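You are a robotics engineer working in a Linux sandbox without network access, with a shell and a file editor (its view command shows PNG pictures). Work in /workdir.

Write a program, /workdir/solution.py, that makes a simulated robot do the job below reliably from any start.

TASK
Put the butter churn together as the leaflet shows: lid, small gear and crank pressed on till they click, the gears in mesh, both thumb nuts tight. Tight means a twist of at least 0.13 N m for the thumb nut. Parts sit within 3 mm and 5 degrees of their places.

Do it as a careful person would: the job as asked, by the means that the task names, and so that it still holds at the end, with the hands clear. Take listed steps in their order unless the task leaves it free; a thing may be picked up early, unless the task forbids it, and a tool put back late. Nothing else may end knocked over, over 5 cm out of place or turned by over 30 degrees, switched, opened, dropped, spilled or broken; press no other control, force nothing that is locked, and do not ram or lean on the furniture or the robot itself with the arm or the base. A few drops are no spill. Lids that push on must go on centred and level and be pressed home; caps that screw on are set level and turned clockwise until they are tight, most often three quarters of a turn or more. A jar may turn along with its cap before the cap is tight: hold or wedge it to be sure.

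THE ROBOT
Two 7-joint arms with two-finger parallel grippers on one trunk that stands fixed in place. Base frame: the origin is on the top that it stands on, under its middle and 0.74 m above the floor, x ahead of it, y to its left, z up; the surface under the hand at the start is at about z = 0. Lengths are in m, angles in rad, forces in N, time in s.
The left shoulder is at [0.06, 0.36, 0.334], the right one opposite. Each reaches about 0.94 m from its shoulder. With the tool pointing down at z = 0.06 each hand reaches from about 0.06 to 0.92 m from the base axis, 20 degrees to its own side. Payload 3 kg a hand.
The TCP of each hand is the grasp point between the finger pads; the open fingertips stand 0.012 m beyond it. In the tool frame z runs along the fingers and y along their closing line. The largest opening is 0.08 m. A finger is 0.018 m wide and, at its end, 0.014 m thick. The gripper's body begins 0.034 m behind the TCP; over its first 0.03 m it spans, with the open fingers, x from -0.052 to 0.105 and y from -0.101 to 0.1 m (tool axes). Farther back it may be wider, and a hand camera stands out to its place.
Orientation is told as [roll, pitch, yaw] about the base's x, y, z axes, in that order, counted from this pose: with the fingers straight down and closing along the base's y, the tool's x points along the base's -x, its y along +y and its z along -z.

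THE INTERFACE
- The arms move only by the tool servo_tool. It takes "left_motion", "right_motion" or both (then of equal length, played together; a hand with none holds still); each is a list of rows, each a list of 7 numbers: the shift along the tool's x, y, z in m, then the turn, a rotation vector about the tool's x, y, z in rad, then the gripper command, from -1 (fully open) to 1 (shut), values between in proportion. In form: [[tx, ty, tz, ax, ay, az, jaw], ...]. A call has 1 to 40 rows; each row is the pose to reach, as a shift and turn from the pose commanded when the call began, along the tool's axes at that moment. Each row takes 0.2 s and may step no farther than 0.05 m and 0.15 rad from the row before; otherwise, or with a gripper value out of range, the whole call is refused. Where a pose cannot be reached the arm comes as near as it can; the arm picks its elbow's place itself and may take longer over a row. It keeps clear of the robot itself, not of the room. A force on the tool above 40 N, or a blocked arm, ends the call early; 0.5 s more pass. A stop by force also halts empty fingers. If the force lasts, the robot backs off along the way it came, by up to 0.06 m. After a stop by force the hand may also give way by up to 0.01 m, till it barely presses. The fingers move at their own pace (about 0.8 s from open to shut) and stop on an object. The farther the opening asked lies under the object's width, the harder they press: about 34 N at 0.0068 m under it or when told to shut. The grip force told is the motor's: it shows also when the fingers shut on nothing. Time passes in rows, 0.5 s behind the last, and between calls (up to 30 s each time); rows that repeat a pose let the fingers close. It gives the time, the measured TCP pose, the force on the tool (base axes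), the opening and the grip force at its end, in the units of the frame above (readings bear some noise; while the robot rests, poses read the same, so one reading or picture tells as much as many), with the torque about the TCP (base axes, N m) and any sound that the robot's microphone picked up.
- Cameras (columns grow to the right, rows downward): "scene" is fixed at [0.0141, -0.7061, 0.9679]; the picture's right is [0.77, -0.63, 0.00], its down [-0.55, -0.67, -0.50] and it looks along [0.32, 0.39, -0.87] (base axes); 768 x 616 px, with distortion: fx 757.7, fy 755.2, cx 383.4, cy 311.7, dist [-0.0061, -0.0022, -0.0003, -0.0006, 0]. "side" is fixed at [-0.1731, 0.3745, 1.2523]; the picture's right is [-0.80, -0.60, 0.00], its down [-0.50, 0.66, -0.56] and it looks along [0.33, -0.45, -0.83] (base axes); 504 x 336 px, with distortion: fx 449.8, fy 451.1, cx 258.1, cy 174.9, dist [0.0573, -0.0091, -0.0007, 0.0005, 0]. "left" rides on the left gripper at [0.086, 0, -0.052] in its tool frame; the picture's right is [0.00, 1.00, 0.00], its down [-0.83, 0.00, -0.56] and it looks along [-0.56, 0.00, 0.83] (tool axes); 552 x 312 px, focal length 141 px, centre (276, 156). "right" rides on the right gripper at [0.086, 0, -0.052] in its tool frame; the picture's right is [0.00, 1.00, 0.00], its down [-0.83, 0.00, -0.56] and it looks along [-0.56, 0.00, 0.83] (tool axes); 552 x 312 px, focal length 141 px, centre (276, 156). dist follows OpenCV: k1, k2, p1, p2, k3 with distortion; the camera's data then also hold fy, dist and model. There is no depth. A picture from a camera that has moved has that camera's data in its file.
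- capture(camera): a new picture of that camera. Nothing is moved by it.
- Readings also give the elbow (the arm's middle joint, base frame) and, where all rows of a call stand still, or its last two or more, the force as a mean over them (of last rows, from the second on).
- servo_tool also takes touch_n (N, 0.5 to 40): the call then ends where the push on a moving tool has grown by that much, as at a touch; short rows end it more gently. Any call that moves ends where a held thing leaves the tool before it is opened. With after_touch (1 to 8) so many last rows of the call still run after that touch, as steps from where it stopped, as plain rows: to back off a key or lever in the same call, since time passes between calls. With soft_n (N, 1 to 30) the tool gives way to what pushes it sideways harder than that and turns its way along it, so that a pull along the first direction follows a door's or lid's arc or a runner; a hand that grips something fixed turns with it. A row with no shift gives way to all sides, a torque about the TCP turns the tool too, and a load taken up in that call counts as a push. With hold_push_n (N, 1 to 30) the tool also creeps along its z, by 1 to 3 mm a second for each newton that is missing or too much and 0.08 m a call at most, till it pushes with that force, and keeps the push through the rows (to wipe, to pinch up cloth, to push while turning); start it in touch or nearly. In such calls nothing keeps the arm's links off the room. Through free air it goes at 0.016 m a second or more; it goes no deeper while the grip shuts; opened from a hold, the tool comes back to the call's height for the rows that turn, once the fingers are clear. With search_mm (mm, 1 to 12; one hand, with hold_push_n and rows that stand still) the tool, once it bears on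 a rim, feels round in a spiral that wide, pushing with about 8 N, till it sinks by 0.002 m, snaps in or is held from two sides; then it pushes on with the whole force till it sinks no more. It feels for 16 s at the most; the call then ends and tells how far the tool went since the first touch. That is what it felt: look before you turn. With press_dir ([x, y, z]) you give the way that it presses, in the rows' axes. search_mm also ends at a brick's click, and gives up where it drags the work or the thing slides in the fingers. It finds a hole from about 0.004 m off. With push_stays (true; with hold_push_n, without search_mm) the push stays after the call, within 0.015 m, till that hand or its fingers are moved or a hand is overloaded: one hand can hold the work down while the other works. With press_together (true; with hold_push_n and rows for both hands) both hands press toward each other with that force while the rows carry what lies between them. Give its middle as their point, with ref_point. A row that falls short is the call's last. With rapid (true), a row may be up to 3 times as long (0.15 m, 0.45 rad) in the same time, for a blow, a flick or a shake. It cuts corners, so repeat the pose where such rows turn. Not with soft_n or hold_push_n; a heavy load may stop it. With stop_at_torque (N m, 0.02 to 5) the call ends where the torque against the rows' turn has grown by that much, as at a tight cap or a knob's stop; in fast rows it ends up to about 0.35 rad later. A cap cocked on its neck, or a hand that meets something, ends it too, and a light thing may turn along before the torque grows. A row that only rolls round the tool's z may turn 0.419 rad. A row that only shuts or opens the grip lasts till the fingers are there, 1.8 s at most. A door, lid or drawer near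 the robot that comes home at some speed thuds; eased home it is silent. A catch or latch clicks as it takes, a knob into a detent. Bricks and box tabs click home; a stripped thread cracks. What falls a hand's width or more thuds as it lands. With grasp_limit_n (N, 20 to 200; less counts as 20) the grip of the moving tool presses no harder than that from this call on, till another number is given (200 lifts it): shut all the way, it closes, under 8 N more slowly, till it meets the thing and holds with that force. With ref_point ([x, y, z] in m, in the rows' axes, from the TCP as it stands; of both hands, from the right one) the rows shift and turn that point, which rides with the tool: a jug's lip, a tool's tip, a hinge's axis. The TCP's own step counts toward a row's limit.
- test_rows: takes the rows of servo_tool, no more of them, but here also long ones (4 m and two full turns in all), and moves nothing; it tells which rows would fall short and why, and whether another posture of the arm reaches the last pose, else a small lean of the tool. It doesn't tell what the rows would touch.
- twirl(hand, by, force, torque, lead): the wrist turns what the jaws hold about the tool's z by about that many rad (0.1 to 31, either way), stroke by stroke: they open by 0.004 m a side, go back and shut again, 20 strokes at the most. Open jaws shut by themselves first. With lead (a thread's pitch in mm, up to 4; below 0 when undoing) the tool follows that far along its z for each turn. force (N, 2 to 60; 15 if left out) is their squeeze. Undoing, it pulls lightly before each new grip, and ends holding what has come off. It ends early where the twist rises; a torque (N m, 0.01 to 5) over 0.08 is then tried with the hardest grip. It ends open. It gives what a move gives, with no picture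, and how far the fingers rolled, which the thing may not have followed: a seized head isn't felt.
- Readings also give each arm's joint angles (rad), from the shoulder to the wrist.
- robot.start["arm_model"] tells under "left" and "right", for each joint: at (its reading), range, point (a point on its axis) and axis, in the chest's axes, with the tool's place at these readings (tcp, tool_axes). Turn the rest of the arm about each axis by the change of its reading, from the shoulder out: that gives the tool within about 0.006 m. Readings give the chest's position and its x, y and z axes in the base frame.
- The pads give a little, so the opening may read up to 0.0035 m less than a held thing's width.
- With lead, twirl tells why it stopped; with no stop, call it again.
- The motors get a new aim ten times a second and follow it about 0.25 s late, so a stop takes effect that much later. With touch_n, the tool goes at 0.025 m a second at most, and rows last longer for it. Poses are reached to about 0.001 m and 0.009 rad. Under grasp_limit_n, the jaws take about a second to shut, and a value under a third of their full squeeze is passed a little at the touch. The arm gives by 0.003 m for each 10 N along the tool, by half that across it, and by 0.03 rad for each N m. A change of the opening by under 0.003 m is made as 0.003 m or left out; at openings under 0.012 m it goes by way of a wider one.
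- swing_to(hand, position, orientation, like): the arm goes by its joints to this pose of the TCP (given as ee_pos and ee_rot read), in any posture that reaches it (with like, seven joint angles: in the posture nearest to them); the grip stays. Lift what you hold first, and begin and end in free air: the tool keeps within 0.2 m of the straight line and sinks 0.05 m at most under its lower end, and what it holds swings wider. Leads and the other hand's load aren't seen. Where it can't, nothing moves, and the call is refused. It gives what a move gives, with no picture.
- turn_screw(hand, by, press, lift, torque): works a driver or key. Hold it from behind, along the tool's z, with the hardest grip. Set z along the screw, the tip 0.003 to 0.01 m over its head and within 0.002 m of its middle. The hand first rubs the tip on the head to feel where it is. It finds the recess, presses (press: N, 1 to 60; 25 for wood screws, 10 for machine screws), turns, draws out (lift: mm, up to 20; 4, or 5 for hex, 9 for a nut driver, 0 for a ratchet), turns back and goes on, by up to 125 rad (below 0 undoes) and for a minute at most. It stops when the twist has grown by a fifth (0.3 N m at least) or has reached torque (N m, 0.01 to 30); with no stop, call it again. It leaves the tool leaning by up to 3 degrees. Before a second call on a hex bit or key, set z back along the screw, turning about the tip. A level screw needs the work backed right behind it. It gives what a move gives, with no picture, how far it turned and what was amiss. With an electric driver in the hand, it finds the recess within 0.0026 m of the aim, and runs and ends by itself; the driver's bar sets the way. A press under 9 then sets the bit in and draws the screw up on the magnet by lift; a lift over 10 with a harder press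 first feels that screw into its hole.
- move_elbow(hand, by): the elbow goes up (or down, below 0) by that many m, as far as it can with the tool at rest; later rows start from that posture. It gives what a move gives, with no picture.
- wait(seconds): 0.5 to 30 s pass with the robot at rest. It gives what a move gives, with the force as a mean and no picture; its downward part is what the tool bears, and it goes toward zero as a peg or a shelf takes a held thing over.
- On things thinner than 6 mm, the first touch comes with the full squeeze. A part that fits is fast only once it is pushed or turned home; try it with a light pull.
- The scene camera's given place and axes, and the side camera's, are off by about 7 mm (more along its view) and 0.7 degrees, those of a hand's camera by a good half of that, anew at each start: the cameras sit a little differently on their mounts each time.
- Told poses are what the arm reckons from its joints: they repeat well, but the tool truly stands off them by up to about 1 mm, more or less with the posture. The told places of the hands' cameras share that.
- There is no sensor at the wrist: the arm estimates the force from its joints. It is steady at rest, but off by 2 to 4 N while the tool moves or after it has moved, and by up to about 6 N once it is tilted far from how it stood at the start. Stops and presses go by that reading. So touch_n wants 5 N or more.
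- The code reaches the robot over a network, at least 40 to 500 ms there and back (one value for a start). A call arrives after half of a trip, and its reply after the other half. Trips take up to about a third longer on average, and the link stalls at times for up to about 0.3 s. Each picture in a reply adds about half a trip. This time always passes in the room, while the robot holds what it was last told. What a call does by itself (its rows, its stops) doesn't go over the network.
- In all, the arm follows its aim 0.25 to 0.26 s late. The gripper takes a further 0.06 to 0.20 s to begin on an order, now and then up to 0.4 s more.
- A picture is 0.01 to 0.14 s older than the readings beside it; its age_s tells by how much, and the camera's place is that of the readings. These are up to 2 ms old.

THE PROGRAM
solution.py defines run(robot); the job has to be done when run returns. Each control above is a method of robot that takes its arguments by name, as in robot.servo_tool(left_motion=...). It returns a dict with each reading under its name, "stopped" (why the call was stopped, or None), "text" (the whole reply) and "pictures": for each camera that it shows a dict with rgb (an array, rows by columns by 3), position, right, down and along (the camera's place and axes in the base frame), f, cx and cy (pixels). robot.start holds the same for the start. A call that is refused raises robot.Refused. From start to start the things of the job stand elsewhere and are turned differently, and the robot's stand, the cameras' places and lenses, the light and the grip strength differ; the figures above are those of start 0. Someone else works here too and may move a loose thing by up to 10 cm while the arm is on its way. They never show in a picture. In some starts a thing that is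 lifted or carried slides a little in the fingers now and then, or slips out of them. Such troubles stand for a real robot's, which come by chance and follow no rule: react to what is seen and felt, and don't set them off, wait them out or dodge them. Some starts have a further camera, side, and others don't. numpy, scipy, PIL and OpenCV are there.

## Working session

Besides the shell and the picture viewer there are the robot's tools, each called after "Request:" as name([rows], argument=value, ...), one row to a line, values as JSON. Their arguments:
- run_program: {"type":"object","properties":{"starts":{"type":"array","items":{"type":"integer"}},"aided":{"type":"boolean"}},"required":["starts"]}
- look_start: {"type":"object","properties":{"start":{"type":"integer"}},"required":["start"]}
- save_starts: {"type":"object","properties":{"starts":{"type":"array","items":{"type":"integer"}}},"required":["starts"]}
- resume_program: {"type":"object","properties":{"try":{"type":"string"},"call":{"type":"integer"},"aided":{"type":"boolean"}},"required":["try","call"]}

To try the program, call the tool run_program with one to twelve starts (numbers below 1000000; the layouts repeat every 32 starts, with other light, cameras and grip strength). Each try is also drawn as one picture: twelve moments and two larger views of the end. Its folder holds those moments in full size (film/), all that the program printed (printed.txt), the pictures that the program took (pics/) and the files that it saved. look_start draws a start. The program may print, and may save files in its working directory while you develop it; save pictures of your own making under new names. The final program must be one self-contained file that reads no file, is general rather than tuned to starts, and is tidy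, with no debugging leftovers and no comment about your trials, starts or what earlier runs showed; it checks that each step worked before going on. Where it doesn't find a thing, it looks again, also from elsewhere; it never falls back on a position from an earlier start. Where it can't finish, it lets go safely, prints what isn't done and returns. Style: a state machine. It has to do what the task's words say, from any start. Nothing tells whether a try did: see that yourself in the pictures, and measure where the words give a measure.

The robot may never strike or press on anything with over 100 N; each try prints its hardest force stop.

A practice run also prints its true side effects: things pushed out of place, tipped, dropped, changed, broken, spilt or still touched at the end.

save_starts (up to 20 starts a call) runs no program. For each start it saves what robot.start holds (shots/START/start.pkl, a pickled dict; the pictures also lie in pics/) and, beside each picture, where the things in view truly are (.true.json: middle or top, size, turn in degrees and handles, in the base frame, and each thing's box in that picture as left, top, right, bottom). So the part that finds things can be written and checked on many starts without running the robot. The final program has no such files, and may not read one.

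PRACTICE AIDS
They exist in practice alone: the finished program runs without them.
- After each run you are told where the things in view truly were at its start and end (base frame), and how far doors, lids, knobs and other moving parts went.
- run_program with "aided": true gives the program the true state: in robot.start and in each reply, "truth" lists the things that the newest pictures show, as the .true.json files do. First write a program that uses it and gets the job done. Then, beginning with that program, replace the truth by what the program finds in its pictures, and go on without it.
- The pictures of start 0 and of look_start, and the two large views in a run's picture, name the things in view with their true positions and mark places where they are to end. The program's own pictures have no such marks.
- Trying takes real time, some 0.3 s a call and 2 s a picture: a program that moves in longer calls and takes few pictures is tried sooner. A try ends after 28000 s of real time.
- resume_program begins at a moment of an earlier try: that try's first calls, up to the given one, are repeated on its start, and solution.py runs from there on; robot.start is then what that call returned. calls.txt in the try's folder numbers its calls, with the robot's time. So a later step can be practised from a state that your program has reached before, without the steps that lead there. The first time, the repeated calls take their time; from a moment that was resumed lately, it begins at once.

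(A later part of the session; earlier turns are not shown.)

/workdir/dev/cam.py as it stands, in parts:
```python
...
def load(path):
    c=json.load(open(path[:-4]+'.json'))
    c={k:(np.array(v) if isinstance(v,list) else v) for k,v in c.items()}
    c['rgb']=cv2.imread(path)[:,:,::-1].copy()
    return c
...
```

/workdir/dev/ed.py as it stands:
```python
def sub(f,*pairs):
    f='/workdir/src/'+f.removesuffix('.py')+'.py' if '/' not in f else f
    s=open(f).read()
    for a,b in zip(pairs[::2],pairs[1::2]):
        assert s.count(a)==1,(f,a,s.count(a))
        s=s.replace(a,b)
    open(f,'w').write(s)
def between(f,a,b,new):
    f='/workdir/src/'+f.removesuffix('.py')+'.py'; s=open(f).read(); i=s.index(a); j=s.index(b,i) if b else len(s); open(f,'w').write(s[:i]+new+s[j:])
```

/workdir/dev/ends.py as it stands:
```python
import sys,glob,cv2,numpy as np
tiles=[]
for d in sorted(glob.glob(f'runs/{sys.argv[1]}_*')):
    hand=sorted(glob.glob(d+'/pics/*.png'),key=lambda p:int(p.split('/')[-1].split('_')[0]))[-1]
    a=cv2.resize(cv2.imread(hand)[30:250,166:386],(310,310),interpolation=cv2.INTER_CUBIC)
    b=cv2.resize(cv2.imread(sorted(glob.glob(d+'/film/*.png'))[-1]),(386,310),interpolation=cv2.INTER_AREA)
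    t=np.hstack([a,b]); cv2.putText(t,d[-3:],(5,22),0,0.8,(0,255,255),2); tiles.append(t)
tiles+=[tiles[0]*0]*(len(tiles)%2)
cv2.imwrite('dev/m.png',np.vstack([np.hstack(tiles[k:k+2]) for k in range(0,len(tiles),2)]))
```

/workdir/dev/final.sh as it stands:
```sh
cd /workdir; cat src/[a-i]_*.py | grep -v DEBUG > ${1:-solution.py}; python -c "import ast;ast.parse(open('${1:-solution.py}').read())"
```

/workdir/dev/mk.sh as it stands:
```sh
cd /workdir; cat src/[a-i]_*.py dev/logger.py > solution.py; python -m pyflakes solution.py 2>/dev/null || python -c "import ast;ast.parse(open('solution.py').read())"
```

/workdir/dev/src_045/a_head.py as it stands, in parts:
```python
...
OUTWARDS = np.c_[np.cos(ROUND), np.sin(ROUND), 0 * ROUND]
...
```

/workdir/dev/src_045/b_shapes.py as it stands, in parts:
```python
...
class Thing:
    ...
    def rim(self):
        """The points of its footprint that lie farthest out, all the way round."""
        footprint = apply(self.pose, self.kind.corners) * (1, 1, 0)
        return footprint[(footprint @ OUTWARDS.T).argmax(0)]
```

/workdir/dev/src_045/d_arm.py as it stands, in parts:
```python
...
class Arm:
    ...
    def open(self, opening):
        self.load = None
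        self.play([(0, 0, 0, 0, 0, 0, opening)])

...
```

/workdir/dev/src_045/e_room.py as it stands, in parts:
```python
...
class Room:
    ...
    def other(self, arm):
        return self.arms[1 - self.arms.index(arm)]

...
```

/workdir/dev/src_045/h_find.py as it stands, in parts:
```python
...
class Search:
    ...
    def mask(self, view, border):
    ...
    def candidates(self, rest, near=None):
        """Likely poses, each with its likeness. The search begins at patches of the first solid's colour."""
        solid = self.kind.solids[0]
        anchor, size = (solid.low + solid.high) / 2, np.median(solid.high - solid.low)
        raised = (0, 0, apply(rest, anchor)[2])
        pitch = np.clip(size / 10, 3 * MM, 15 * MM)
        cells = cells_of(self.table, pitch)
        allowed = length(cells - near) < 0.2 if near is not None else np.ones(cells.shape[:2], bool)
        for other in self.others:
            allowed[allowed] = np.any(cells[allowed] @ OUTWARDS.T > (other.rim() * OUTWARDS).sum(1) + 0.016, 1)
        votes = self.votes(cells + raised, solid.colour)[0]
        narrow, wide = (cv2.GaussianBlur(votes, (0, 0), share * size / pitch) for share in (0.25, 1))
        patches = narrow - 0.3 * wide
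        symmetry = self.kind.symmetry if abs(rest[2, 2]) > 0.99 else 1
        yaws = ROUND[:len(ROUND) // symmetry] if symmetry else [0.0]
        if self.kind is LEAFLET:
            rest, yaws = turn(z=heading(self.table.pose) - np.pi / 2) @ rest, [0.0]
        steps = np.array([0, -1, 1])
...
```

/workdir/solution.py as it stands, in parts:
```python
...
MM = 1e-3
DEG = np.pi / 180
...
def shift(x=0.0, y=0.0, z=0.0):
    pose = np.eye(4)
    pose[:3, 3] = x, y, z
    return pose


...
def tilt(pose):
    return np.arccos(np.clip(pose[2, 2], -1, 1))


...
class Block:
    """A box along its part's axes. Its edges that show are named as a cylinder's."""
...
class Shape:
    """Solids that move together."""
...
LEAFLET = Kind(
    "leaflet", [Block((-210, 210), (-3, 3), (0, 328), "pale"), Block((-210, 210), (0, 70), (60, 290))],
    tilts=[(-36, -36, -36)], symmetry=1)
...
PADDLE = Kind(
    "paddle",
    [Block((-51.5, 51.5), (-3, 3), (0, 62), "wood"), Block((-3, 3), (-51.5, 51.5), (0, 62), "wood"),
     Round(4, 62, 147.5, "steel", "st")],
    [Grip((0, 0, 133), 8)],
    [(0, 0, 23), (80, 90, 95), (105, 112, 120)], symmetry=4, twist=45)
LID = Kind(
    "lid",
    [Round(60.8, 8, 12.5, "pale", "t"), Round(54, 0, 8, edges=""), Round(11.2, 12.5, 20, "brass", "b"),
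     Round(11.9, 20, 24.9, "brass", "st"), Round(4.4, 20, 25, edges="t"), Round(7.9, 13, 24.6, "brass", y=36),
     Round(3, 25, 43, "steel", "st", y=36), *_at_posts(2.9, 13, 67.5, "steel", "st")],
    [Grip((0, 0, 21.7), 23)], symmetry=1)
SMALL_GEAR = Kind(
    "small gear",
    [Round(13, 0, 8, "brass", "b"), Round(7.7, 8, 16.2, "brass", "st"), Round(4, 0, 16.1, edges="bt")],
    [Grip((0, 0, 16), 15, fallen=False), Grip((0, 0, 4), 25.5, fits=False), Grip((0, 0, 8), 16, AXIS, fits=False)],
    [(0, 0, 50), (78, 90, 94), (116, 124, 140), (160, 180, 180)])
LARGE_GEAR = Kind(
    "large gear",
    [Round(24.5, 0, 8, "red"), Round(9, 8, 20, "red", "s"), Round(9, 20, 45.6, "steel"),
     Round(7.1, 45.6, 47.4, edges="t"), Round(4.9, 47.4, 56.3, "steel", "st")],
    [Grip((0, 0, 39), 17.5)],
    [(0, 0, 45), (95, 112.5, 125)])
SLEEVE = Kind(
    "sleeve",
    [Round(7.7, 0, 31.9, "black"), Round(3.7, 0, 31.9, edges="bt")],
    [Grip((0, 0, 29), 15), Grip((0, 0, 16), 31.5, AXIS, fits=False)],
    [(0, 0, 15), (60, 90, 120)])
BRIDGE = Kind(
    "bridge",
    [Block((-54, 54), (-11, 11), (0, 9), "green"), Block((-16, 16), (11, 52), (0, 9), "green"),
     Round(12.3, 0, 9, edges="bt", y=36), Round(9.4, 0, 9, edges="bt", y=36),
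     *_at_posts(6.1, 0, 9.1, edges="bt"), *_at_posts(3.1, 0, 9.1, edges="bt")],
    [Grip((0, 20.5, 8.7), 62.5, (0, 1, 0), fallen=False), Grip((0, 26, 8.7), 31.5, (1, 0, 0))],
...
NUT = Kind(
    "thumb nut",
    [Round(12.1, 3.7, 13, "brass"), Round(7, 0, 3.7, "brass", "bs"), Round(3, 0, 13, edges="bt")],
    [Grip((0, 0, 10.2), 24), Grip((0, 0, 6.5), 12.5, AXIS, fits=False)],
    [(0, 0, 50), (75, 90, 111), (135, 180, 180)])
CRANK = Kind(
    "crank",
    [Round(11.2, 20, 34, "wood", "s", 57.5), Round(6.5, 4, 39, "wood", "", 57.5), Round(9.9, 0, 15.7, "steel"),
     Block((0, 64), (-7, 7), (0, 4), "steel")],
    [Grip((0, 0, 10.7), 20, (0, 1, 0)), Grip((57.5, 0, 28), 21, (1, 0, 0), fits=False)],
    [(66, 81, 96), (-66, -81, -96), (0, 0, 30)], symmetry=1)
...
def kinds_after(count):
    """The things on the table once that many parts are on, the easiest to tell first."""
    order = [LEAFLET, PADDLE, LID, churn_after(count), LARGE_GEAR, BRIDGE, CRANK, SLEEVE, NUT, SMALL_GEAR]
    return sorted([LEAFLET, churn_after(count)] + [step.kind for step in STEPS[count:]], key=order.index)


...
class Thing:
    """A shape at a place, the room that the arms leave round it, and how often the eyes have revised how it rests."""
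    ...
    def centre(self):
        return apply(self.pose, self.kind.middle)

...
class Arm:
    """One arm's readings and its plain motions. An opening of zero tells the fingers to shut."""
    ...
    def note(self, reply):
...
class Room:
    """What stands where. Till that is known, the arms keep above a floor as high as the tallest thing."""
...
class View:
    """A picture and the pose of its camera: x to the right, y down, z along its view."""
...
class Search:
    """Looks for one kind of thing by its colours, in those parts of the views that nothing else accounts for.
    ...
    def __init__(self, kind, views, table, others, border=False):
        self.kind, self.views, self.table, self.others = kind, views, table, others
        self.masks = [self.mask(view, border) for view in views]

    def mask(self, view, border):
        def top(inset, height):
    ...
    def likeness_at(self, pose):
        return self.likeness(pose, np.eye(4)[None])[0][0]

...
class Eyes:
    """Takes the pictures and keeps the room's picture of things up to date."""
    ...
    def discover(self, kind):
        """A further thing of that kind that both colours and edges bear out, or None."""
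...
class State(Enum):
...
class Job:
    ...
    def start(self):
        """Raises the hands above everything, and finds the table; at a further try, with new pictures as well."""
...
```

View /workdir/dev/m.png

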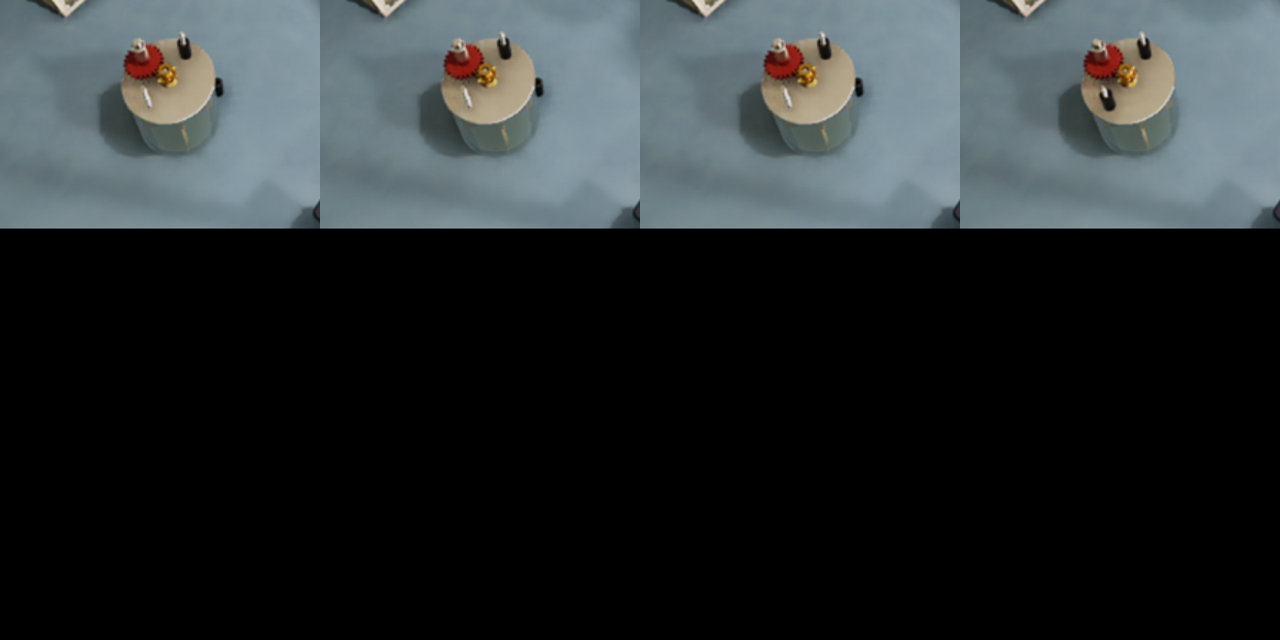

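```bash
cd /workdir; cat > /tmp/t64.py <<'EOF'
from PIL import Image, ImageDraw
import glob,json,numpy as np,re
d='runs/046_start388'
j=json.load(open(d+'/pics/000_scene.json')); im=Image.open(d+'/film/07_1145s.png'); w,h=im.size; W=Image.open(d+'/pics/000_scene.png').size; print(w,h,W)
u=(w*.2+219/320*w*.35)*W[0]/w; v=(h*.6+88/320*w*.35)*W[0]/w
ray=np.array(j['along'])+np.array(j['right'])*(u-j['cx'])/j['f']+np.array(j['down'])*(v-j['cy'])/j['f']
P=np.array(j['position']); P=P+ray*(0.016-P[2])/ray[2]; print(P.round(3))
fs=sorted(glob.glob(d+'/pics/*.png'),key=lambda f:int(re.findall(r'/(\d+)_',f)[-1]))
calls=[l.split() for l in open(d+'/calls.txt')]
print([(c[0],c[1]) for k,c in enumerate(calls[:-1]) if 279<k<810 and float(calls[k+1][1])-float(c[1])>14])
out=[]
for f in fs:
    n=int(re.findall(r'/(\d+)_',f)[-1])
    if not 400<n<490: continue
    j=json.load(open(f[:-4]+'.json')); dd=P-np.array(j['position']); z=dd@np.array(j['along'])
    if z<=0.05: continue
    u=j['cx']+j['f']*(dd@np.array(j['right']))/z; v=j['cy']+j['f']*(dd@np.array(j['down']))/z
    if 0<u<552 and 0<v<312: out.append((f,u,v,np.linalg.norm(dd),n))
print(len(out))
M=Image.new('RGB',(1400,800))
for k,(f,u,v,r,n) in enumerate(out[:28]):
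    t=Image.open(f).crop((int(u-30),int(v-30),int(u+30),int(v+30))).resize((200,200),Image.BICUBIC); ImageDraw.Draw(t).text((2,2),f'{n} {r:.2f}',fill='yellow'); M.paste(t,(k%7*200,k//7*200))
M.save('dev/m.png')
EOF
python /tmp/t64.py; cat dev/resume.py
```

```text
640 400 (768, 616)
[ 0.396 -0.193  0.016]
[('332', '684.3'), ('383', '811.6'), ('432', '932.7'), ('476', '1052.3'), ('526', '1173.8'), ('573', '1295.2'), ('623', '1415.3'), ('674', '1545.2'), ('720', '1656.6')]
29


_Job = Job
class Job(_Job):
    def __init__(self, robot):
        now = robot.start
        with open("/workdir/runs/RUN/log.pkl", "rb") as f:
            robot.start = _pk.load(f)[3]
        for p in robot.start["pictures"].values():
            p["rgb"] = cv2.imdecode(p["rgb"], 1)
        _Job.__init__(self, robot)
        for arm in self.room.arms:
            arm.note(now)
            arm.opening = arm.gap
        self.done = DONE
    def check(self):
        _Job.check(self)
        return State.END
```

View /workdir/dev/m.png

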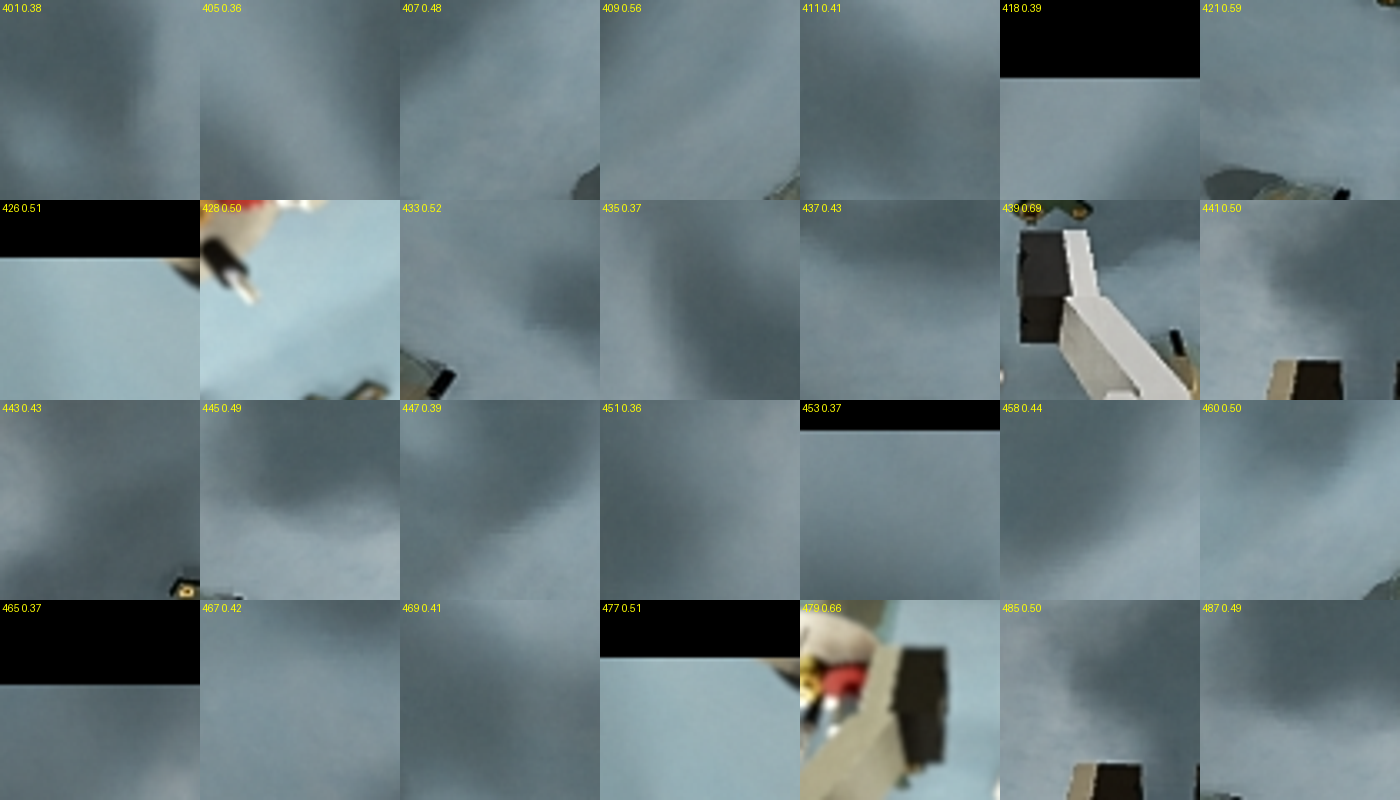

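```bash
cd /workdir; sed -i 's|^u=(w\*.2+219/320\*w\*.35)\*W\[0\]/w; v=.*|s=W[1]/h; u=(w*.2+219/320*w*.35-(w-W[0]/s)/2)*s; v=(h*.6+88/320*w*.35)*s|' /tmp/t64.py; python /tmp/t64.py
```

```text
640 400 (768, 616)
[ 0.302 -0.055  0.016]
[('332', '684.3'), ('383', '811.6'), ('432', '932.7'), ('476', '1052.3'), ('526', '1173.8'), ('573', '1295.2'), ('623', '1415.3'), ('674', '1545.2'), ('720', '1656.6')]
28
```

View /workdir/dev/m.png

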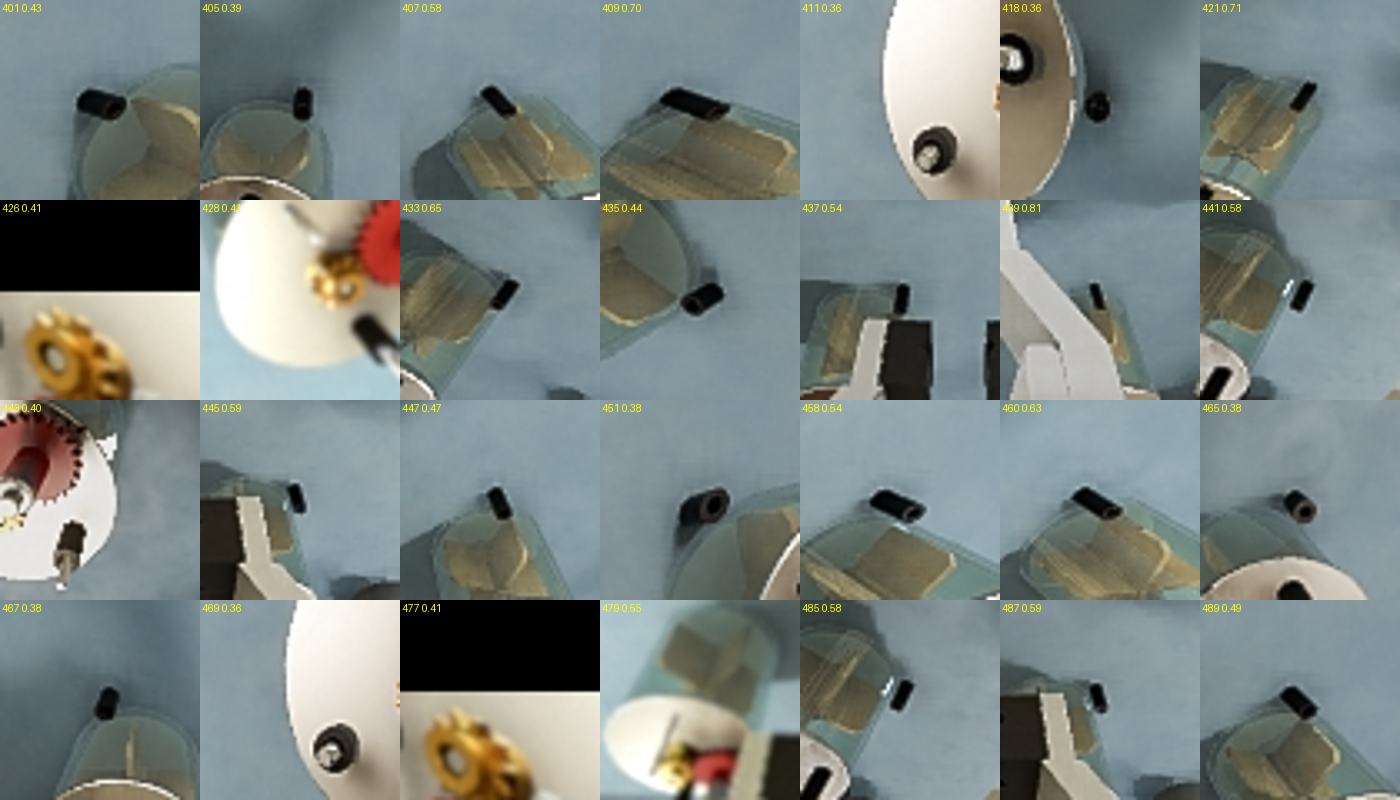

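Request:
save_starts(starts=[388])

```text
shots/388: start.pkl, pics/000_scene.true.json, pics/000_right.true.json, pics/000_left.true.json, pics/000_side.true.json
```

```bash
cd /workdir; grep -n "border" src/*.py; sed -n '378,392p;428,440p' runs/046_start388/calls.txt | tr '\n' ';'
```

```text
src/g_see.py:49:    def shows(self, pixels, border=2):
src/g_see.py:50:        return np.all((pixels > border) & (pixels < self.size - border), -1)
src/h_find.py:39:    The table's wooden border and what lies behind it can mislead, so that strip is searched only if asked for.
src/h_find.py:42:    def __init__(self, kind, views, table, others, border=False):
src/h_find.py:44:        self.masks = [self.mask(view, border) for view in views]
src/h_find.py:46:    def mask(self, view, border):
src/h_find.py:53:        if border:
src/h_find.py:225:        for border in (False, False, True, True):
src/h_find.py:226:            search = Search(kind, self.views, self.room.table, self.room.things + phantoms, border)
src/h_find.py:319:    def search(self, thing, views, border=False):
src/h_find.py:321:        return Search(thing.kind, views, self.room.table, others, border)
378 801.8 s swing_to;379 803.8 s swing_to;380 805.9 s swing_to;381 806.1 s capture;382 811.4 s swing_to;383 811.6 s capture;384 844.3 s swing_to;385 846.9 s swing_to;386 849.9 s swing_to;387 850.1 s capture;388 852.0 s swing_to;389 852.2 s capture;390 854.7 s swing_to;391 854.9 s capture;392 858.1 s swing_to;428 925.9 s swing_to;429 928.0 s swing_to;430 928.1 s capture;431 932.6 s swing_to;432 932.7 s capture;433 956.5 s swing_to;434 959.1 s swing_to;435 962.1 s swing_to;436 965.1 s swing_to;437 965.2 s capture;438 969.2 s swing_to;439 969.4 s capture;440 972.7 s swing_to;
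```

```bash
cd /workdir; bash dev/mk.sh; cat >> solution.py <<'EOF'


_Job = Job
class Job(_Job):
    def __init__(self, robot):
        now = robot.start
        robot.start = _pk.load(open("/workdir/shots/388/start.pkl", "rb"))
        _Job.__init__(self, robot)
        for arm in self.room.arms:
            arm.note(now)
            arm.opening = arm.gap
        self.done = 5
    def plan(self):
        views = [dict(v.__dict__, arm=v.arm.name, colours={}, bodies=[], free=v.free) for v in self.eyes.views]
        _pk.dump((views, {a.name: a.mount for a in self.room.arms}, [(t.kind.name, t.pose) for t in self.room.things],
                  self.room.table.pose, self.room.table.kind.bounds.high), open("views.pkl", "wb"))
        print([(t.kind.name, t.centre.round(3)) for t in self.room.things])
        return State.END
EOF
```

```text
(no output)
```

Request:
resume_program(try="046_start388", call=383)

```text
start 388: the program ran to its end; ended at 988 s after 77 calls; force stops 0; side effects: none; picture: runs/048_start388/film.png
truly, at the start (base frame, m): butter churn jar middle [0.316, 0.016, 0.063], turned 24.0 degrees; maple paddle middle [0.291, -0.27, 0.074], turned 73.0 degrees; large gear middle [0.318, -0.16, 0.029], turned 169.0 degrees; gear bridge middle [0.434, -0.38, 0.005], turned -56.0 degrees; black sleeve middle [0.447, -0.278, 0.016], turned -31.0 degrees; black sleeve middle [0.393, -0.129, 0.016], turned 74.0 degrees; butter churn lid middle [0.502, -0.688, 0.034], turned -154.0 degrees; small gear middle [0.469, -0.161, 0.008], turned 54.0 degrees; thumb nut middle [0.465, -0.535, 0.007], turned -1.0 degrees; thumb nut middle [0.345, -0.447, 0.007], turned -84.0 degrees; butter churn crank middle [0.394, -0.544,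 0.012], turned 129.0 degrees; butter churn leaflet middle [0.679, -0.202, 0.133], turned -88.0 degrees
truly, at the end (base frame, m): butter churn jar middle [0.316, 0.014, 0.063], turned 24.0 degrees; maple paddle middle [0.315, 0.015, 0.082], turned 59.0 degrees; large gear middle [0.351, 0.02, 0.171], turned 172.0 degrees; gear bridge middle [0.434, -0.38, 0.005], turned -56.0 degrees; black sleeve middle [0.299, -0.053, 0.016], turned 6.0 degrees; black sleeve middle [0.323, -0.027, 0.146], turned 43.0 degrees; butter churn lid middle [0.316, 0.014, 0.151], turned -80.0 degrees; small gear middle [0.315, 0.015, 0.151], turned 87.0 degrees; thumb nut middle [0.465, -0.535, 0.007], turned -1.0 degrees; thumb nut middle [0.345, -0.447, 0.007], turned -84.0 degrees; butter churn crank middle [0.394, -0.544, 0.012], turned 129.0 degrees
[('leaflet', array([ 0.71 , -0.21 ,  0.115])), ('churn', array([0.316, 0.014, 0.099])), ('bridge', array([ 0.434, -0.38 ,  0.005])), ('crank', array([ 0.395, -0.544,  0.013])), ('thumb nut', array([ 0.465, -0.535,  0.007])), ('thumb nut', array([ 0.344, -0.447,  0.007]))]
Not done: sleeve, bridge, thumb nut, thumb nut, crank
[calls 77 sim 988 real 214 cpu 72]
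```

```bash
cd /workdir; cp dev/final_045.py solution.py; ls runs/048_start388; export OMP_NUM_THREADS=1; cat > dev/t65.py <<'EOF'
import sys,pickle,time,os
NOTES=[]
def DEBUG(*a): NOTES.append(a)
for f in ['a_head','b_shapes','c_kin','d_arm','e_room','f_plan','g_see','h_find']: exec(compile(open(f'{os.environ.get("SRC","/workdir/src")}/{f}.py').read(),f,'exec'))
class R: start=pickle.load(open('/workdir/shots/388/start.pkl','rb'))
views,mounts,things,tp,th=pickle.load(open('/workdir/runs/048_start388/views.pkl','rb'))
arms={n:Arm(R,n) for n in ('left','right')}; room=Room(list(arms.values())); eyes=Eyes(R,room)
for n,m in mounts.items(): arms[n].mount=m
for d in views:
    v=View.__new__(View); v.__dict__.update(d,arm=arms[d['arm']]); eyes.views.append(v)
room.table=Thing(Shape(Block((-th[0]/MM,th[0]/MM),(-th[1]/MM,th[1]/MM),(-30,0))),tp)
kinds={k.name:k for k in kinds_after(5)}
room.things=[Thing(kinds[n],p) for n,p in things]
_p=eyes.polish
def polish(thing,views,poses,up=0):
    r=_p(thing,views,poses,up); s=Search(thing.kind,views,room.table,room.things,True)
    print('  polish',thing.kind.name,thing.centre.round(3),round(tilt(thing.pose)/DEG),np.round(r,2),'likeness',round(s.likeness_at(thing.pose),2)); return r
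eyes.polish=polish
allv=eyes.views; print(len(allv))
for sub in (allv,allv[:len(allv)//2],allv[::2],allv[1::2]):
    eyes.views=sub; t=time.time(); f=eyes.discover(SLEEVE); print(len(sub),f and f.centre.round(3),round(time.time()-t))
if len(sys.argv)>1:
    eyes.views=allv; room.things.append(Thing(SLEEVE,shift(0.299,-0.053)))
    for k in (SLEEVE,NUT,SMALL_GEAR,LARGE_GEAR,CRANK,BRIDGE,LID,PADDLE):
        f=eyes.discover(k); print('absent',k.name,f and f.centre.round(3))
EOF
timeout 400 python dev/t65.py
```

```text
calls.txt
film
film.png
log.pkl
pics
printed.txt
solution.py
views.pkl
29
29 None 13
  polish sleeve [ 0.301 -0.052  0.016] 0 [4.51 1.38] likeness 0.48
14 [ 0.301 -0.052  0.016] 3
  polish sleeve [0.061 0.009 0.008] 90 [-1.14  0.5 ] likeness 0.31
15 None 11
14 None 7
```

```bash
cd /workdir; export OMP_NUM_THREADS=1; python - <<'EOF'
exec(open('/workdir/dev/ed.py').read())
sub('h_find',"""    The table's wooden border and what lies behind it can mislead, so that strip is searched only if asked for.
""","""    The table's wooden border, what lies behind it and the strips round other things can mislead, so those borders are
    searched only if asked for.
""","""        self.masks = [self.mask(view, border) for view in views]
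""","""        self.masks = [self.mask(view, border) for view in views]
        self.strip = (4 if border else 16) * MM
""","""(other.rim() * OUTWARDS).sum(1) + 0.016, 1)""","""(other.rim() * OUTWARDS).sum(1) + self.strip, 1)""")
EOF
awk 'length>120' src/h_find.py; timeout 550 python dev/t65.py all
```

```text
        DEBUG("polish", thing.kind.name, str([(round(tilt(f[1]) / DEG), round(float(f[0]), 2)) for f in sorted(fits, key=first)[::-1][:4]]))
        DEBUG("locate", thing.kind.name, [(round(float(f[0]), 2), round(float(f[1]), 2)) for f in fits].__repr__(), thing.pose, round(np.arccos(thing.pose[2, 2].clip(-1, 1)) / DEG))
        DEBUG("hold", round(score, 2), round(better, 2), (move[:3, 3] / MM).round(1), (slid[:3, 3] / MM).round(1), (rotvec(slid) / DEG).round())
29
  polish sleeve [ 0.3   -0.052  0.016] 0 [7.67 1.34] likeness 0.63
29 [ 0.3   -0.052  0.016] 16
  polish sleeve [ 0.301 -0.052  0.016] 0 [4.51 1.38] likeness 0.48
14 [ 0.301 -0.052  0.016] 2
  polish sleeve [0.061 0.009 0.008] 90 [-1.14  0.5 ] likeness 0.31
  polish sleeve [ 0.3   -0.052  0.016] 0 [3.75 1.43] likeness 0.44
15 [ 0.3   -0.052  0.016] 12
  polish sleeve [ 0.3   -0.052  0.016] 0 [4.35 1.36] likeness 0.62
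14 [ 0.3   -0.052  0.016] 9
absent sleeve None
absent thumb nut None
absent small gear None
absent large gear None
  polish crank [0.731 0.002 0.02 ] 0 [1.05 0.  ] likeness 0.28
  polish crank [ 0.618 -0.002  0.02 ] 0 [3.06 1.04] likeness 0.35
absent crank [ 0.618 -0.002  0.02 ]
absent bridge None
absent lid None
  polish paddle [-0.009 -0.57   0.039] 90 [-1.29  0.4 ] likeness 0.3
  polish paddle [-0.012 -0.754  0.039] 90 [-1.72  0.4 ] likeness 0.23
absent paddle None
```

```bash
cd /workdir; export OMP_NUM_THREADS=1; sed -i 's/^for sub in (allv,allv\[:len(allv)\/\/2\],allv\[::2\],allv\[1::2\]):/for sub in (allv,allv[:len(allv)\/\/2],allv[::2],allv[1::2])[:int(os.environ.get("N",4))]:/' dev/t65.py; N=0 SRC=/workdir/dev/src_045 timeout 550 python dev/t65.py all
```

```text
29
absent sleeve None
absent thumb nut None
absent small gear None
absent large gear None
  polish crank [0.731 0.002 0.02 ] 0 [1.05 0.  ] likeness 0.28
  polish crank [-0.043 -0.143  0.013] 81 [1.72 0.73] likeness 0.32
absent crank [-0.043 -0.143  0.013]
absent bridge None
absent lid None
  polish paddle [-0.009 -0.57   0.039] 90 [-1.29  0.4 ] likeness 0.3
  polish paddle [-0.012 -0.754  0.039] 90 [-1.72  0.4 ] likeness 0.23
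absent paddle None
```

```bash
cd /workdir; export OMP_NUM_THREADS=1; python - <<'EOF'
exec(open('/workdir/dev/ed.py').read())
sub('h_find',"""    The table's wooden border, what lies behind it and the strips round other things can mislead, so those borders are
    searched only if asked for.
""","""    The table's wooden border, what lies behind it and the strips round other parts can mislead, so those borders are
    searched only if asked for.
""","""        self.kind, self.views, self.table, self.others = kind, views, table, others
        self.masks = [self.mask(view, border) for view in views]
        self.strip = (4 if border else 16) * MM
""","""        self.kind, self.views, self.table, self.others, self.border = kind, views, table, others, border
        self.masks = [self.mask(view) for view in views]
""","    def mask(self, view, border):","    def mask(self, view):","        if border:\n","        if self.border:\n",
"""            allowed[allowed] = np.any(cells[allowed] @ OUTWARDS.T > (other.rim() * OUTWARDS).sum(1) + self.strip, 1)""",
"""            strip = (4 if self.border and other.kind is not LEAFLET else 16) * MM
            allowed[allowed] = np.any(cells[allowed] @ OUTWARDS.T > (other.rim() * OUTWARDS).sum(1) + strip, 1)""")
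EOF
diff -r dev/src_045 src; timeout 500 python dev/t65.py all; bash dev/mk.sh; cat >> solution.py <<'EOF'


_Job = Job
class Job(_Job):
    def __init__(self, robot):
        now = robot.start
        robot.start = _pk.load(open("/workdir/shots/388/start.pkl", "rb"))
        _Job.__init__(self, robot)
        for arm in self.room.arms:
            arm.note(now)
            arm.opening = arm.gap
        self.done = 5
    def check(self):
        _Job.check(self)
        return State.END
EOF
```

```text
diff -r dev/src_045/h_find.py src/h_find.py
39c39,40
<     The table's wooden border and what lies behind it can mislead, so that strip is searched only if asked for.
---
>     The table's wooden border, what lies behind it and the strips round other parts can mislead, so those borders are
>     searched only if asked for.
43,44c44,45
<         self.kind, self.views, self.table, self.others = kind, views, table, others
<         self.masks = [self.mask(view, border) for view in views]
---
>         self.kind, self.views, self.table, self.others, self.border = kind, views, table, others, border
>         self.masks = [self.mask(view) for view in views]
46c47
<     def mask(self, view, border):
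---
>     def mask(self, view):
53c54
<         if border:
---
>         if self.border:
90c91,92
<             allowed[allowed] = np.any(cells[allowed] @ OUTWARDS.T > (other.rim() * OUTWARDS).sum(1) + 0.016, 1)
---
>             strip = (4 if self.border and other.kind is not LEAFLET else 16) * MM
>             allowed[allowed] = np.any(cells[allowed] @ OUTWARDS.T > (other.rim() * OUTWARDS).sum(1) + strip, 1)
29
  polish sleeve [ 0.3   -0.052  0.016] 0 [7.67 1.34] likeness 0.63
29 [ 0.3   -0.052  0.016] 17
  polish sleeve [ 0.301 -0.052  0.016] 0 [4.51 1.38] likeness 0.48
14 [ 0.301 -0.052  0.016] 2
  polish sleeve [0.061 0.009 0.008] 90 [-1.14  0.5 ] likeness 0.31
  polish sleeve [ 0.3   -0.052  0.016] 0 [3.75 1.43] likeness 0.44
15 [ 0.3   -0.052  0.016] 13
  polish sleeve [ 0.3   -0.052  0.016] 0 [4.35 1.36] likeness 0.62
14 [ 0.3   -0.052  0.016] 8
absent sleeve None
absent thumb nut None
absent small gear None
absent large gear None
  polish crank [0.731 0.002 0.02 ] 0 [1.05 0.  ] likeness 0.28
  polish crank [-0.043 -0.143  0.013] 81 [1.72 0.73] likeness 0.32
absent crank [-0.043 -0.143  0.013]
absent bridge None
absent lid None
  polish paddle [-0.009 -0.57   0.039] 90 [-1.29  0.4 ] likeness 0.3
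  polish paddle [-0.012 -0.754  0.039] 90 [-1.72  0.4 ] likeness 0.23
absent paddle None
```

Request:
resume_program(try="046_start388", call=383)

```text
start 388: the program ran to its end; ended at 1090 s after 123 calls; force stops 0; side effects: none; picture: runs/049_start388/film.png
truly, at the start (base frame, m): butter churn jar middle [0.316, 0.016, 0.063], turned 24.0 degrees; maple paddle middle [0.291, -0.27, 0.074], turned 73.0 degrees; large gear middle [0.318, -0.16, 0.029], turned 169.0 degrees; gear bridge middle [0.434, -0.38, 0.005], turned -56.0 degrees; black sleeve middle [0.447, -0.278, 0.016], turned -31.0 degrees; black sleeve middle [0.393, -0.129, 0.016], turned 74.0 degrees; butter churn lid middle [0.502, -0.688, 0.034], turned -154.0 degrees; small gear middle [0.469, -0.161, 0.008], turned 54.0 degrees; thumb nut middle [0.465, -0.535, 0.007], turned -1.0 degrees; thumb nut middle [0.345, -0.447, 0.007], turned -84.0 degrees; butter churn crank middle [0.394, -0.544, 0.012], turned 129.0 degrees; butter churn leaflet middle [0.679, -0.202, 0.133], turned -88.0 degrees
truly, at the end (base frame, m): butter churn jar middle [0.315, 0.014, 0.063], turned 24.0 degrees; maple paddle middle [0.315, 0.015, 0.082], turned 59.0 degrees; large gear middle [0.351, 0.021, 0.171], turned 172.0 degrees; gear bridge middle [0.434, -0.38, 0.005], turned -56.0 degrees; black sleeve middle [0.308, 0.057, 0.146], turned 93.0 degrees; black sleeve middle [0.322, -0.026, 0.146], turned 42.0 degrees; butter churn lid middle [0.315, 0.014, 0.151], turned -80.0 degrees; small gear middle [0.315, 0.015, 0.151], turned 87.0 degrees; thumb nut middle [0.465, -0.535, 0.007], turned -1.0 degrees; thumb nut middle [0.345, -0.447, 0.007], turned -84.0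 degrees; butter churn crank middle [0.394, -0.544, 0.012], turned 129.0 degrees
Not done: bridge, thumb nut, thumb nut, crank
[calls 123 sim 1090 real 312 cpu 74]
```

```bash
cd /workdir; cp dev/final_045.py solution.py; python dev/show.py $(ls -d runs/* | tail -1) "state,take,slid,pinch,height" 0 400 | cut -c1-300
```

```text
 <START c0 t812>
 <SURVEY c1 t813>
 <PLAN5 c77 t990> <PICK c77 t990> take 14.4 [-29.   -0.   21.2]; <STAGE c90 t1024>
 <PLAN5 c99 t1046> <PICK c99 t1046> take 14.4 [ 0.7  0.  33.7]; <AIM c110 t1070> <SEAT c118 t1080> <CHECK c119 t1086> height 1.54 [-0.2  0.1  0.5];
```

```bash
cd /workdir; bash dev/final.sh; awk 'length>120' solution.py; python dev/unused.py; grep -c "DEBUG\|open(\"\|pickle" solution.py; diff dev/final_045.py solution.py | grep -c '^[<>]'; cp -r src dev/src_050; cp solution.py dev/final_050.py
```

```text
arg outline eye; def plan; def drag; def stage; def turn_over; def press; def make_room; def tighten; def regrip; def recover; def finish; 
undefined set()
0
14
```

Request:
run_program(starts=[392,393,394,395,396,397])

```text
start 392: the program ran to its end; ended at 1325 s after 662 calls; force stops 0; side effects: none; picture: runs/050_start392/film.png
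truly, at the start (base frame, m): butter churn jar middle [0.412, -0.145, 0.063], turned -16.0 degrees; maple paddle middle [0.415, 0.051, 0.074], turned 88.0 degrees; large gear middle [0.195, -0.192, 0.029], turned 34.0 degrees; gear bridge middle [0.281, -0.356, 0.005], turned -89.0 degrees; black sleeve middle [0.466, 0.182, 0.016], turned -23.0 degrees; black sleeve middle [0.232, 0.076, 0.016], turned -111.0 degrees; butter churn lid middle [0.41, -0.359, 0.034], turned -176.0 degrees; small gear middle [0.257, 0.136, 0.008], turned 15.0 degrees; thumb nut middle [0.437, -0.253, 0.007], turned 54.0 degrees; thumb nut middle [0.34, -0.553, 0.007], turned -159.0 degrees; butter churn crank middle [0.213, -0.529, 0.012], turned 46.0 degrees; butter churn leaflet middle [0.626, -0.139, 0.133], turned -88.0 degrees
truly, at the end (base frame, m): butter churn jar middle [0.472, -0.134, 0.063], turned -96.0 degrees; maple paddle middle [0.473, -0.134, 0.082], turned -9.0 degrees; large gear middle [0.495, -0.162, 0.171], turned -18.0 degrees; gear bridge middle [0.485, -0.15, 0.167], turned -141.0 degrees; black sleeve middle [0.439, -0.161, 0.146], turned -132.0 degrees; black sleeve middle [0.505, -0.109, 0.146], turned -153.0 degrees; butter churn lid middle [0.472, -0.134, 0.151], turned -141.0 degrees; small gear middle [0.473, -0.134, 0.151], turned -73.0 degrees; thumb nut middle [0.505, -0.108, 0.178], turned 22.0 degrees; thumb nut middle [0.439, -0.161, 0.178], turned 161.0 degrees; butter churn crank middle [0.518, -0.143, 0.208], turned 40.0 degrees
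A thumb nut is tight: its last 3 strokes ended at 0.22 N m on average.
A thumb nut is tight: its last 3 strokes ended at 0.27 N m on average.
stage: the crank is no longer held as it was taken
The butter churn is put together.

start 393: the program ran to its end; ended at 1241 s after 653 calls; force stops 0; side effects: none; picture: runs/050_start393/film.png
truly, at the start (base frame, m): butter churn jar middle [0.426, -0.183, 0.063], turned 172.0 degrees; maple paddle middle [0.494, -0.01, 0.074], turned -91.0 degrees; large gear middle [0.318, 0.014, 0.029], turned -174.0 degrees; gear bridge middle [0.321, -0.36, 0.005], turned -90.0 degrees; black sleeve middle [0.356, -0.052, 0.016], turned 45.0 degrees; black sleeve middle [0.282, -0.116, 0.016], turned 131.0 degrees; butter churn lid middle [0.339, -0.601, 0.034], turned 4.0 degrees; small gear middle [0.288, -0.247, 0.008], turned -101.0 degrees; thumb nut middle [0.525, -0.608, 0.007], turned -50.0 degrees; thumb nut middle [0.181, -0.366, 0.007], turned -128.0 degrees; butter churn crank middle [0.395, -0.389, 0.012], turned -89.0 degrees; butter churn leaflet middle [0.663, -0.216, 0.133], turned -89.0 degrees
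truly, at the end (base frame, m): butter churn jar middle [0.42, -0.173, 0.063], turned 171.0 degrees; maple paddle middle [0.42, -0.172, 0.082], turned -93.0 degrees; large gear middle [0.386, -0.186, 0.171], turned -146.0 degrees; gear bridge middle [0.401, -0.181, 0.167], turned 110.0 degrees; black sleeve middle [0.406, -0.133, 0.146], turned 18.0 degrees; black sleeve middle [0.434, -0.212, 0.146], turned 128.0 degrees; butter churn lid middle [0.42, -0.173, 0.151], turned 110.0 degrees; small gear middle [0.42, -0.172, 0.151], turned -49.0 degrees; thumb nut middle [0.405, -0.133, 0.178], turned -147.0 degrees; thumb nut middle [0.434, -0.212, 0.178], turned -75.0 degrees; butter churn crank middle [0.367, -0.208, 0.208], turned -130.0 degrees
pick: the fingers did not close on the small gear
A thumb nut is tight: its last 6 strokes ended at 0.18 N m on average.
A thumb nut is tight: its last 3 strokes ended at 0.26 N m on average.
The butter churn is put together.

start 394: the program ran to its end; ended at 1389 s after 667 calls; force stops 0; side effects: none; picture: runs/050_start394/film.png
truly, at the start (base frame, m): butter churn jar middle [0.288, -0.206, 0.063], turned -132.0 degrees; maple paddle middle [0.454, -0.134, 0.074], turned -2.0 degrees; large gear middle [0.565, 0.18, 0.029], turned -24.0 degrees; gear bridge middle [0.349, -0.366, 0.005], turned -94.0 degrees; black sleeve middle [0.341, 0.025, 0.016], turned -54.0 degrees; black sleeve middle [0.456, 0.026, 0.016], turned 6.0 degrees; butter churn lid middle [0.501, -0.375, 0.034], turned -95.0 degrees; small gear middle [0.315, -0.067, 0.008], turned -142.0 degrees; thumb nut middle [0.557, -0.516, 0.007], turned -9.0 degrees; thumb nut middle [0.305, -0.552, 0.007], turned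 -57.0 degrees; butter churn crank middle [0.258, -0.468, 0.012], turned 104.0 degrees; butter churn leaflet middle [0.692, -0.154, 0.133], turned -89.0 degrees
truly, at the end (base frame, m): butter churn jar middle [0.29, -0.209, 0.063], turned -138.0 degrees; maple paddle middle [0.289, -0.209, 0.082], turned -42.0 degrees; large gear middle [0.322, -0.194, 0.171], turned -50.0 degrees; gear bridge middle [0.308, -0.201, 0.166], turned -64.0 degrees; black sleeve middle [0.27, -0.172, 0.146], turned -82.0 degrees; black sleeve middle [0.308, -0.248, 0.146], turned -49.0 degrees; butter churn lid middle [0.29, -0.209, 0.151], turned -63.0 degrees; thumb nut middle [0.309, -0.247, 0.178], turned 25.0 degrees; thumb nut middle [0.271, -0.172, 0.178], turned 22.0 degrees; butter churn crank middle [0.301, -0.213, 0.208], turned -139.0 degrees
A thumb nut is tight: its last 2 strokes ended at 0.30 N m on average.
A thumb nut is tight: its last 3 strokes ended at 0.27 N m on average.
The butter churn is put together.

start 395: the program ran to its end; ended at 1515 s after 696 calls; force stops 0; side effects: none; picture: runs/050_start395/film.png
truly, at the start (base frame, m): butter churn jar middle [0.297, -0.192, 0.063], turned -53.0 degrees; maple paddle middle [0.458, -0.072, 0.074], turned -78.0 degrees; large gear middle [0.239, -0.012, 0.029], turned 65.0 degrees; gear bridge middle [0.306, -0.371, 0.005], turned -69.0 degrees; black sleeve middle [0.466, 0.026, 0.016], turned 84.0 degrees; black sleeve middle [0.293, 0.057, 0.016], turned -125.0 degrees; butter churn lid middle [0.454, -0.442, 0.034], turned -84.0 degrees; small gear middle [0.451, -0.248, 0.008], turned -26.0 degrees; thumb nut middle [0.589, -0.516, 0.007], turned -98.0 degrees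; thumb nut middle [0.315, -0.504, 0.007], turned 85.0 degrees; butter churn crank middle [0.321, -0.608, 0.012], turned -175.0 degrees; butter churn leaflet middle [0.656, -0.246, 0.133], turned -87.0 degrees
truly, at the end (base frame, m): butter churn jar middle [0.306, -0.191, 0.063], turned -63.0 degrees; maple paddle middle [0.306, -0.191, 0.082], turned -94.0 degrees; large gear middle [0.34, -0.176, 0.171], turned 22.0 degrees; gear bridge middle [0.325, -0.182, 0.166], turned -66.0 degrees; black sleeve middle [0.323, -0.23, 0.146], turned 8.0 degrees; black sleeve middle [0.289, -0.153, 0.146], turned -138.0 degrees; butter churn lid middle [0.306, -0.191, 0.151], turned -66.0 degrees; small gear middle [0.306, -0.191, 0.151], turned -77.0 degrees; thumb nut middle [0.324, -0.229, 0.178], turned 38.0 degrees; thumb nut middle [0.289, -0.152, 0.178], turned -175.0 degrees; butter churn crank middle [0.367, -0.187, 0.208], turned -20.0 degrees
aim: the sleeve is no longer held as it was taken
A thumb nut is tight: its last 2 strokes ended at 0.28 N m on average.
A thumb nut is tight: its last 2 strokes ended at 0.27 N m on average.
The butter churn is put together.

start 396: the program ran to its end; ended at 1295 s after 705 calls; force stops 0; side effects: none; picture: runs/050_start396/film.png
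truly, at the start (base frame, m): butter churn jar middle [0.397, 0.008, 0.063], turned -100.0 degrees; maple paddle middle [0.389, 0.42, 0.074], turned 13.0 degrees; large gear middle [0.416, 0.169, 0.029], turned 64.0 degrees; gear bridge middle [0.309, -0.171, 0.005], turned -86.0 degrees; black sleeve middle [0.494, -0.011, 0.016], turned -102.0 degrees; black sleeve middle [0.219, 0.093, 0.016], turned 57.0 degrees; butter churn lid middle [0.432, -0.156, 0.034], turned 96.0 degrees; small gear middle [0.279, 0.026, 0.008], turned 156.0 degrees; thumb nut middle [0.298, -0.286, 0.007], turned -154.0 degrees; thumb nut middle [0.398, -0.332, 0.007], turned 60.0 degrees; butter churn crank middle [0.162, -0.063, 0.012], turned 157.0 degrees; butter churn leaflet middle [0.629, 0.085, 0.133], turned -89.0 degrees
truly, at the end (base frame, m): butter churn jar middle [0.383, 0.029, 0.063], turned -97.0 degrees; maple paddle middle [0.383, 0.029, 0.082], turned 4.0 degrees; large gear middle [0.348, 0.026, 0.171], turned 44.0 degrees; gear bridge middle [0.363, 0.028, 0.167], turned 94.0 degrees; black sleeve middle [0.387, -0.012, 0.146], turned -60.0 degrees; black sleeve middle [0.381, 0.071, 0.146], turned 54.0 degrees; butter churn lid middle [0.383, 0.029, 0.151], turned 94.0 degrees; small gear middle [0.383, 0.029, 0.151], turned 177.0 degrees; thumb nut middle [0.386, -0.013, 0.178], turned 93.0 degrees; thumb nut middle [0.381, 0.071, 0.178], turned 164.0 degrees; butter churn crank middle [0.364, 0.001, 0.208], turned -56.0 degrees
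A thumb nut is tight: its last 3 strokes ended at 0.22 N m on average.
A thumb nut is tight: its last 6 strokes ended at 0.19 N m on average.
The butter churn is put together.

start 397: the program ran to its end; ended at 1407 s after 725 calls; force stops 0; side effects: none; picture: runs/050_start397/film.png
truly, at the start (base frame, m): butter churn jar middle [0.279, -0.194, 0.063], turned -134.0 degrees; maple paddle middle [0.472, -0.155, 0.074], turned -134.0 degrees; large gear middle [0.123, 0.1, 0.029], turned 139.0 degrees; gear bridge middle [0.494, -0.375, 0.005], turned -43.0 degrees; black sleeve middle [0.128, -0.014, 0.016], turned 88.0 degrees; black sleeve middle [0.364, -0.143, 0.016], turned -51.0 degrees; butter churn lid middle [0.602, -0.283, 0.034], turned 122.0 degrees; small gear middle [0.253, -0.059, 0.008], turned 38.0 degrees; thumb nut middle [0.25, -0.311, 0.007], turned -165.0 degrees; thumb nut middle [0.645, -0.421, 0.007], turned -89.0 degrees; butter churn crank middle [0.74, -0.346, 0.012], turned -21.0 degrees; butter churn leaflet middle [0.575, 0.039, 0.133], turned -45.0 degrees
truly, at the end (base frame, m): butter churn jar middle [0.282, -0.194, 0.063], turned -136.0 degrees; maple paddle middle [0.281, -0.194, 0.082], turned -169.0 degrees; large gear middle [0.252, -0.214, 0.171], turned 102.0 degrees; gear bridge middle [0.265, -0.206, 0.167], turned 124.0 degrees; black sleeve middle [0.259, -0.159, 0.146], turned 91.0 degrees; black sleeve middle [0.306, -0.229, 0.146], turned -129.0 degrees; butter churn lid middle [0.282, -0.194, 0.151], turned 124.0 degrees; small gear middle [0.281, -0.194, 0.151], turned 8.0 degrees; thumb nut middle [0.305, -0.229, 0.178], turned 161.0 degrees; thumb nut middle [0.258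, -0.159, 0.178], turned -108.0 degrees; butter churn crank middle [0.279, -0.205, 0.209], turned 19.0 degrees
A thumb nut is tight: its last 3 strokes ended at 0.24 N m on average.
A thumb nut is tight: its last 2 strokes ended at 0.29 N m on average.
The butter churn is put together.
```

```bash
cd /workdir; cmp solution.py dev/final_050.py && echo same; python dev/ends.py 050; cp dev/m.png dev/m50.png
```

```text
same
```

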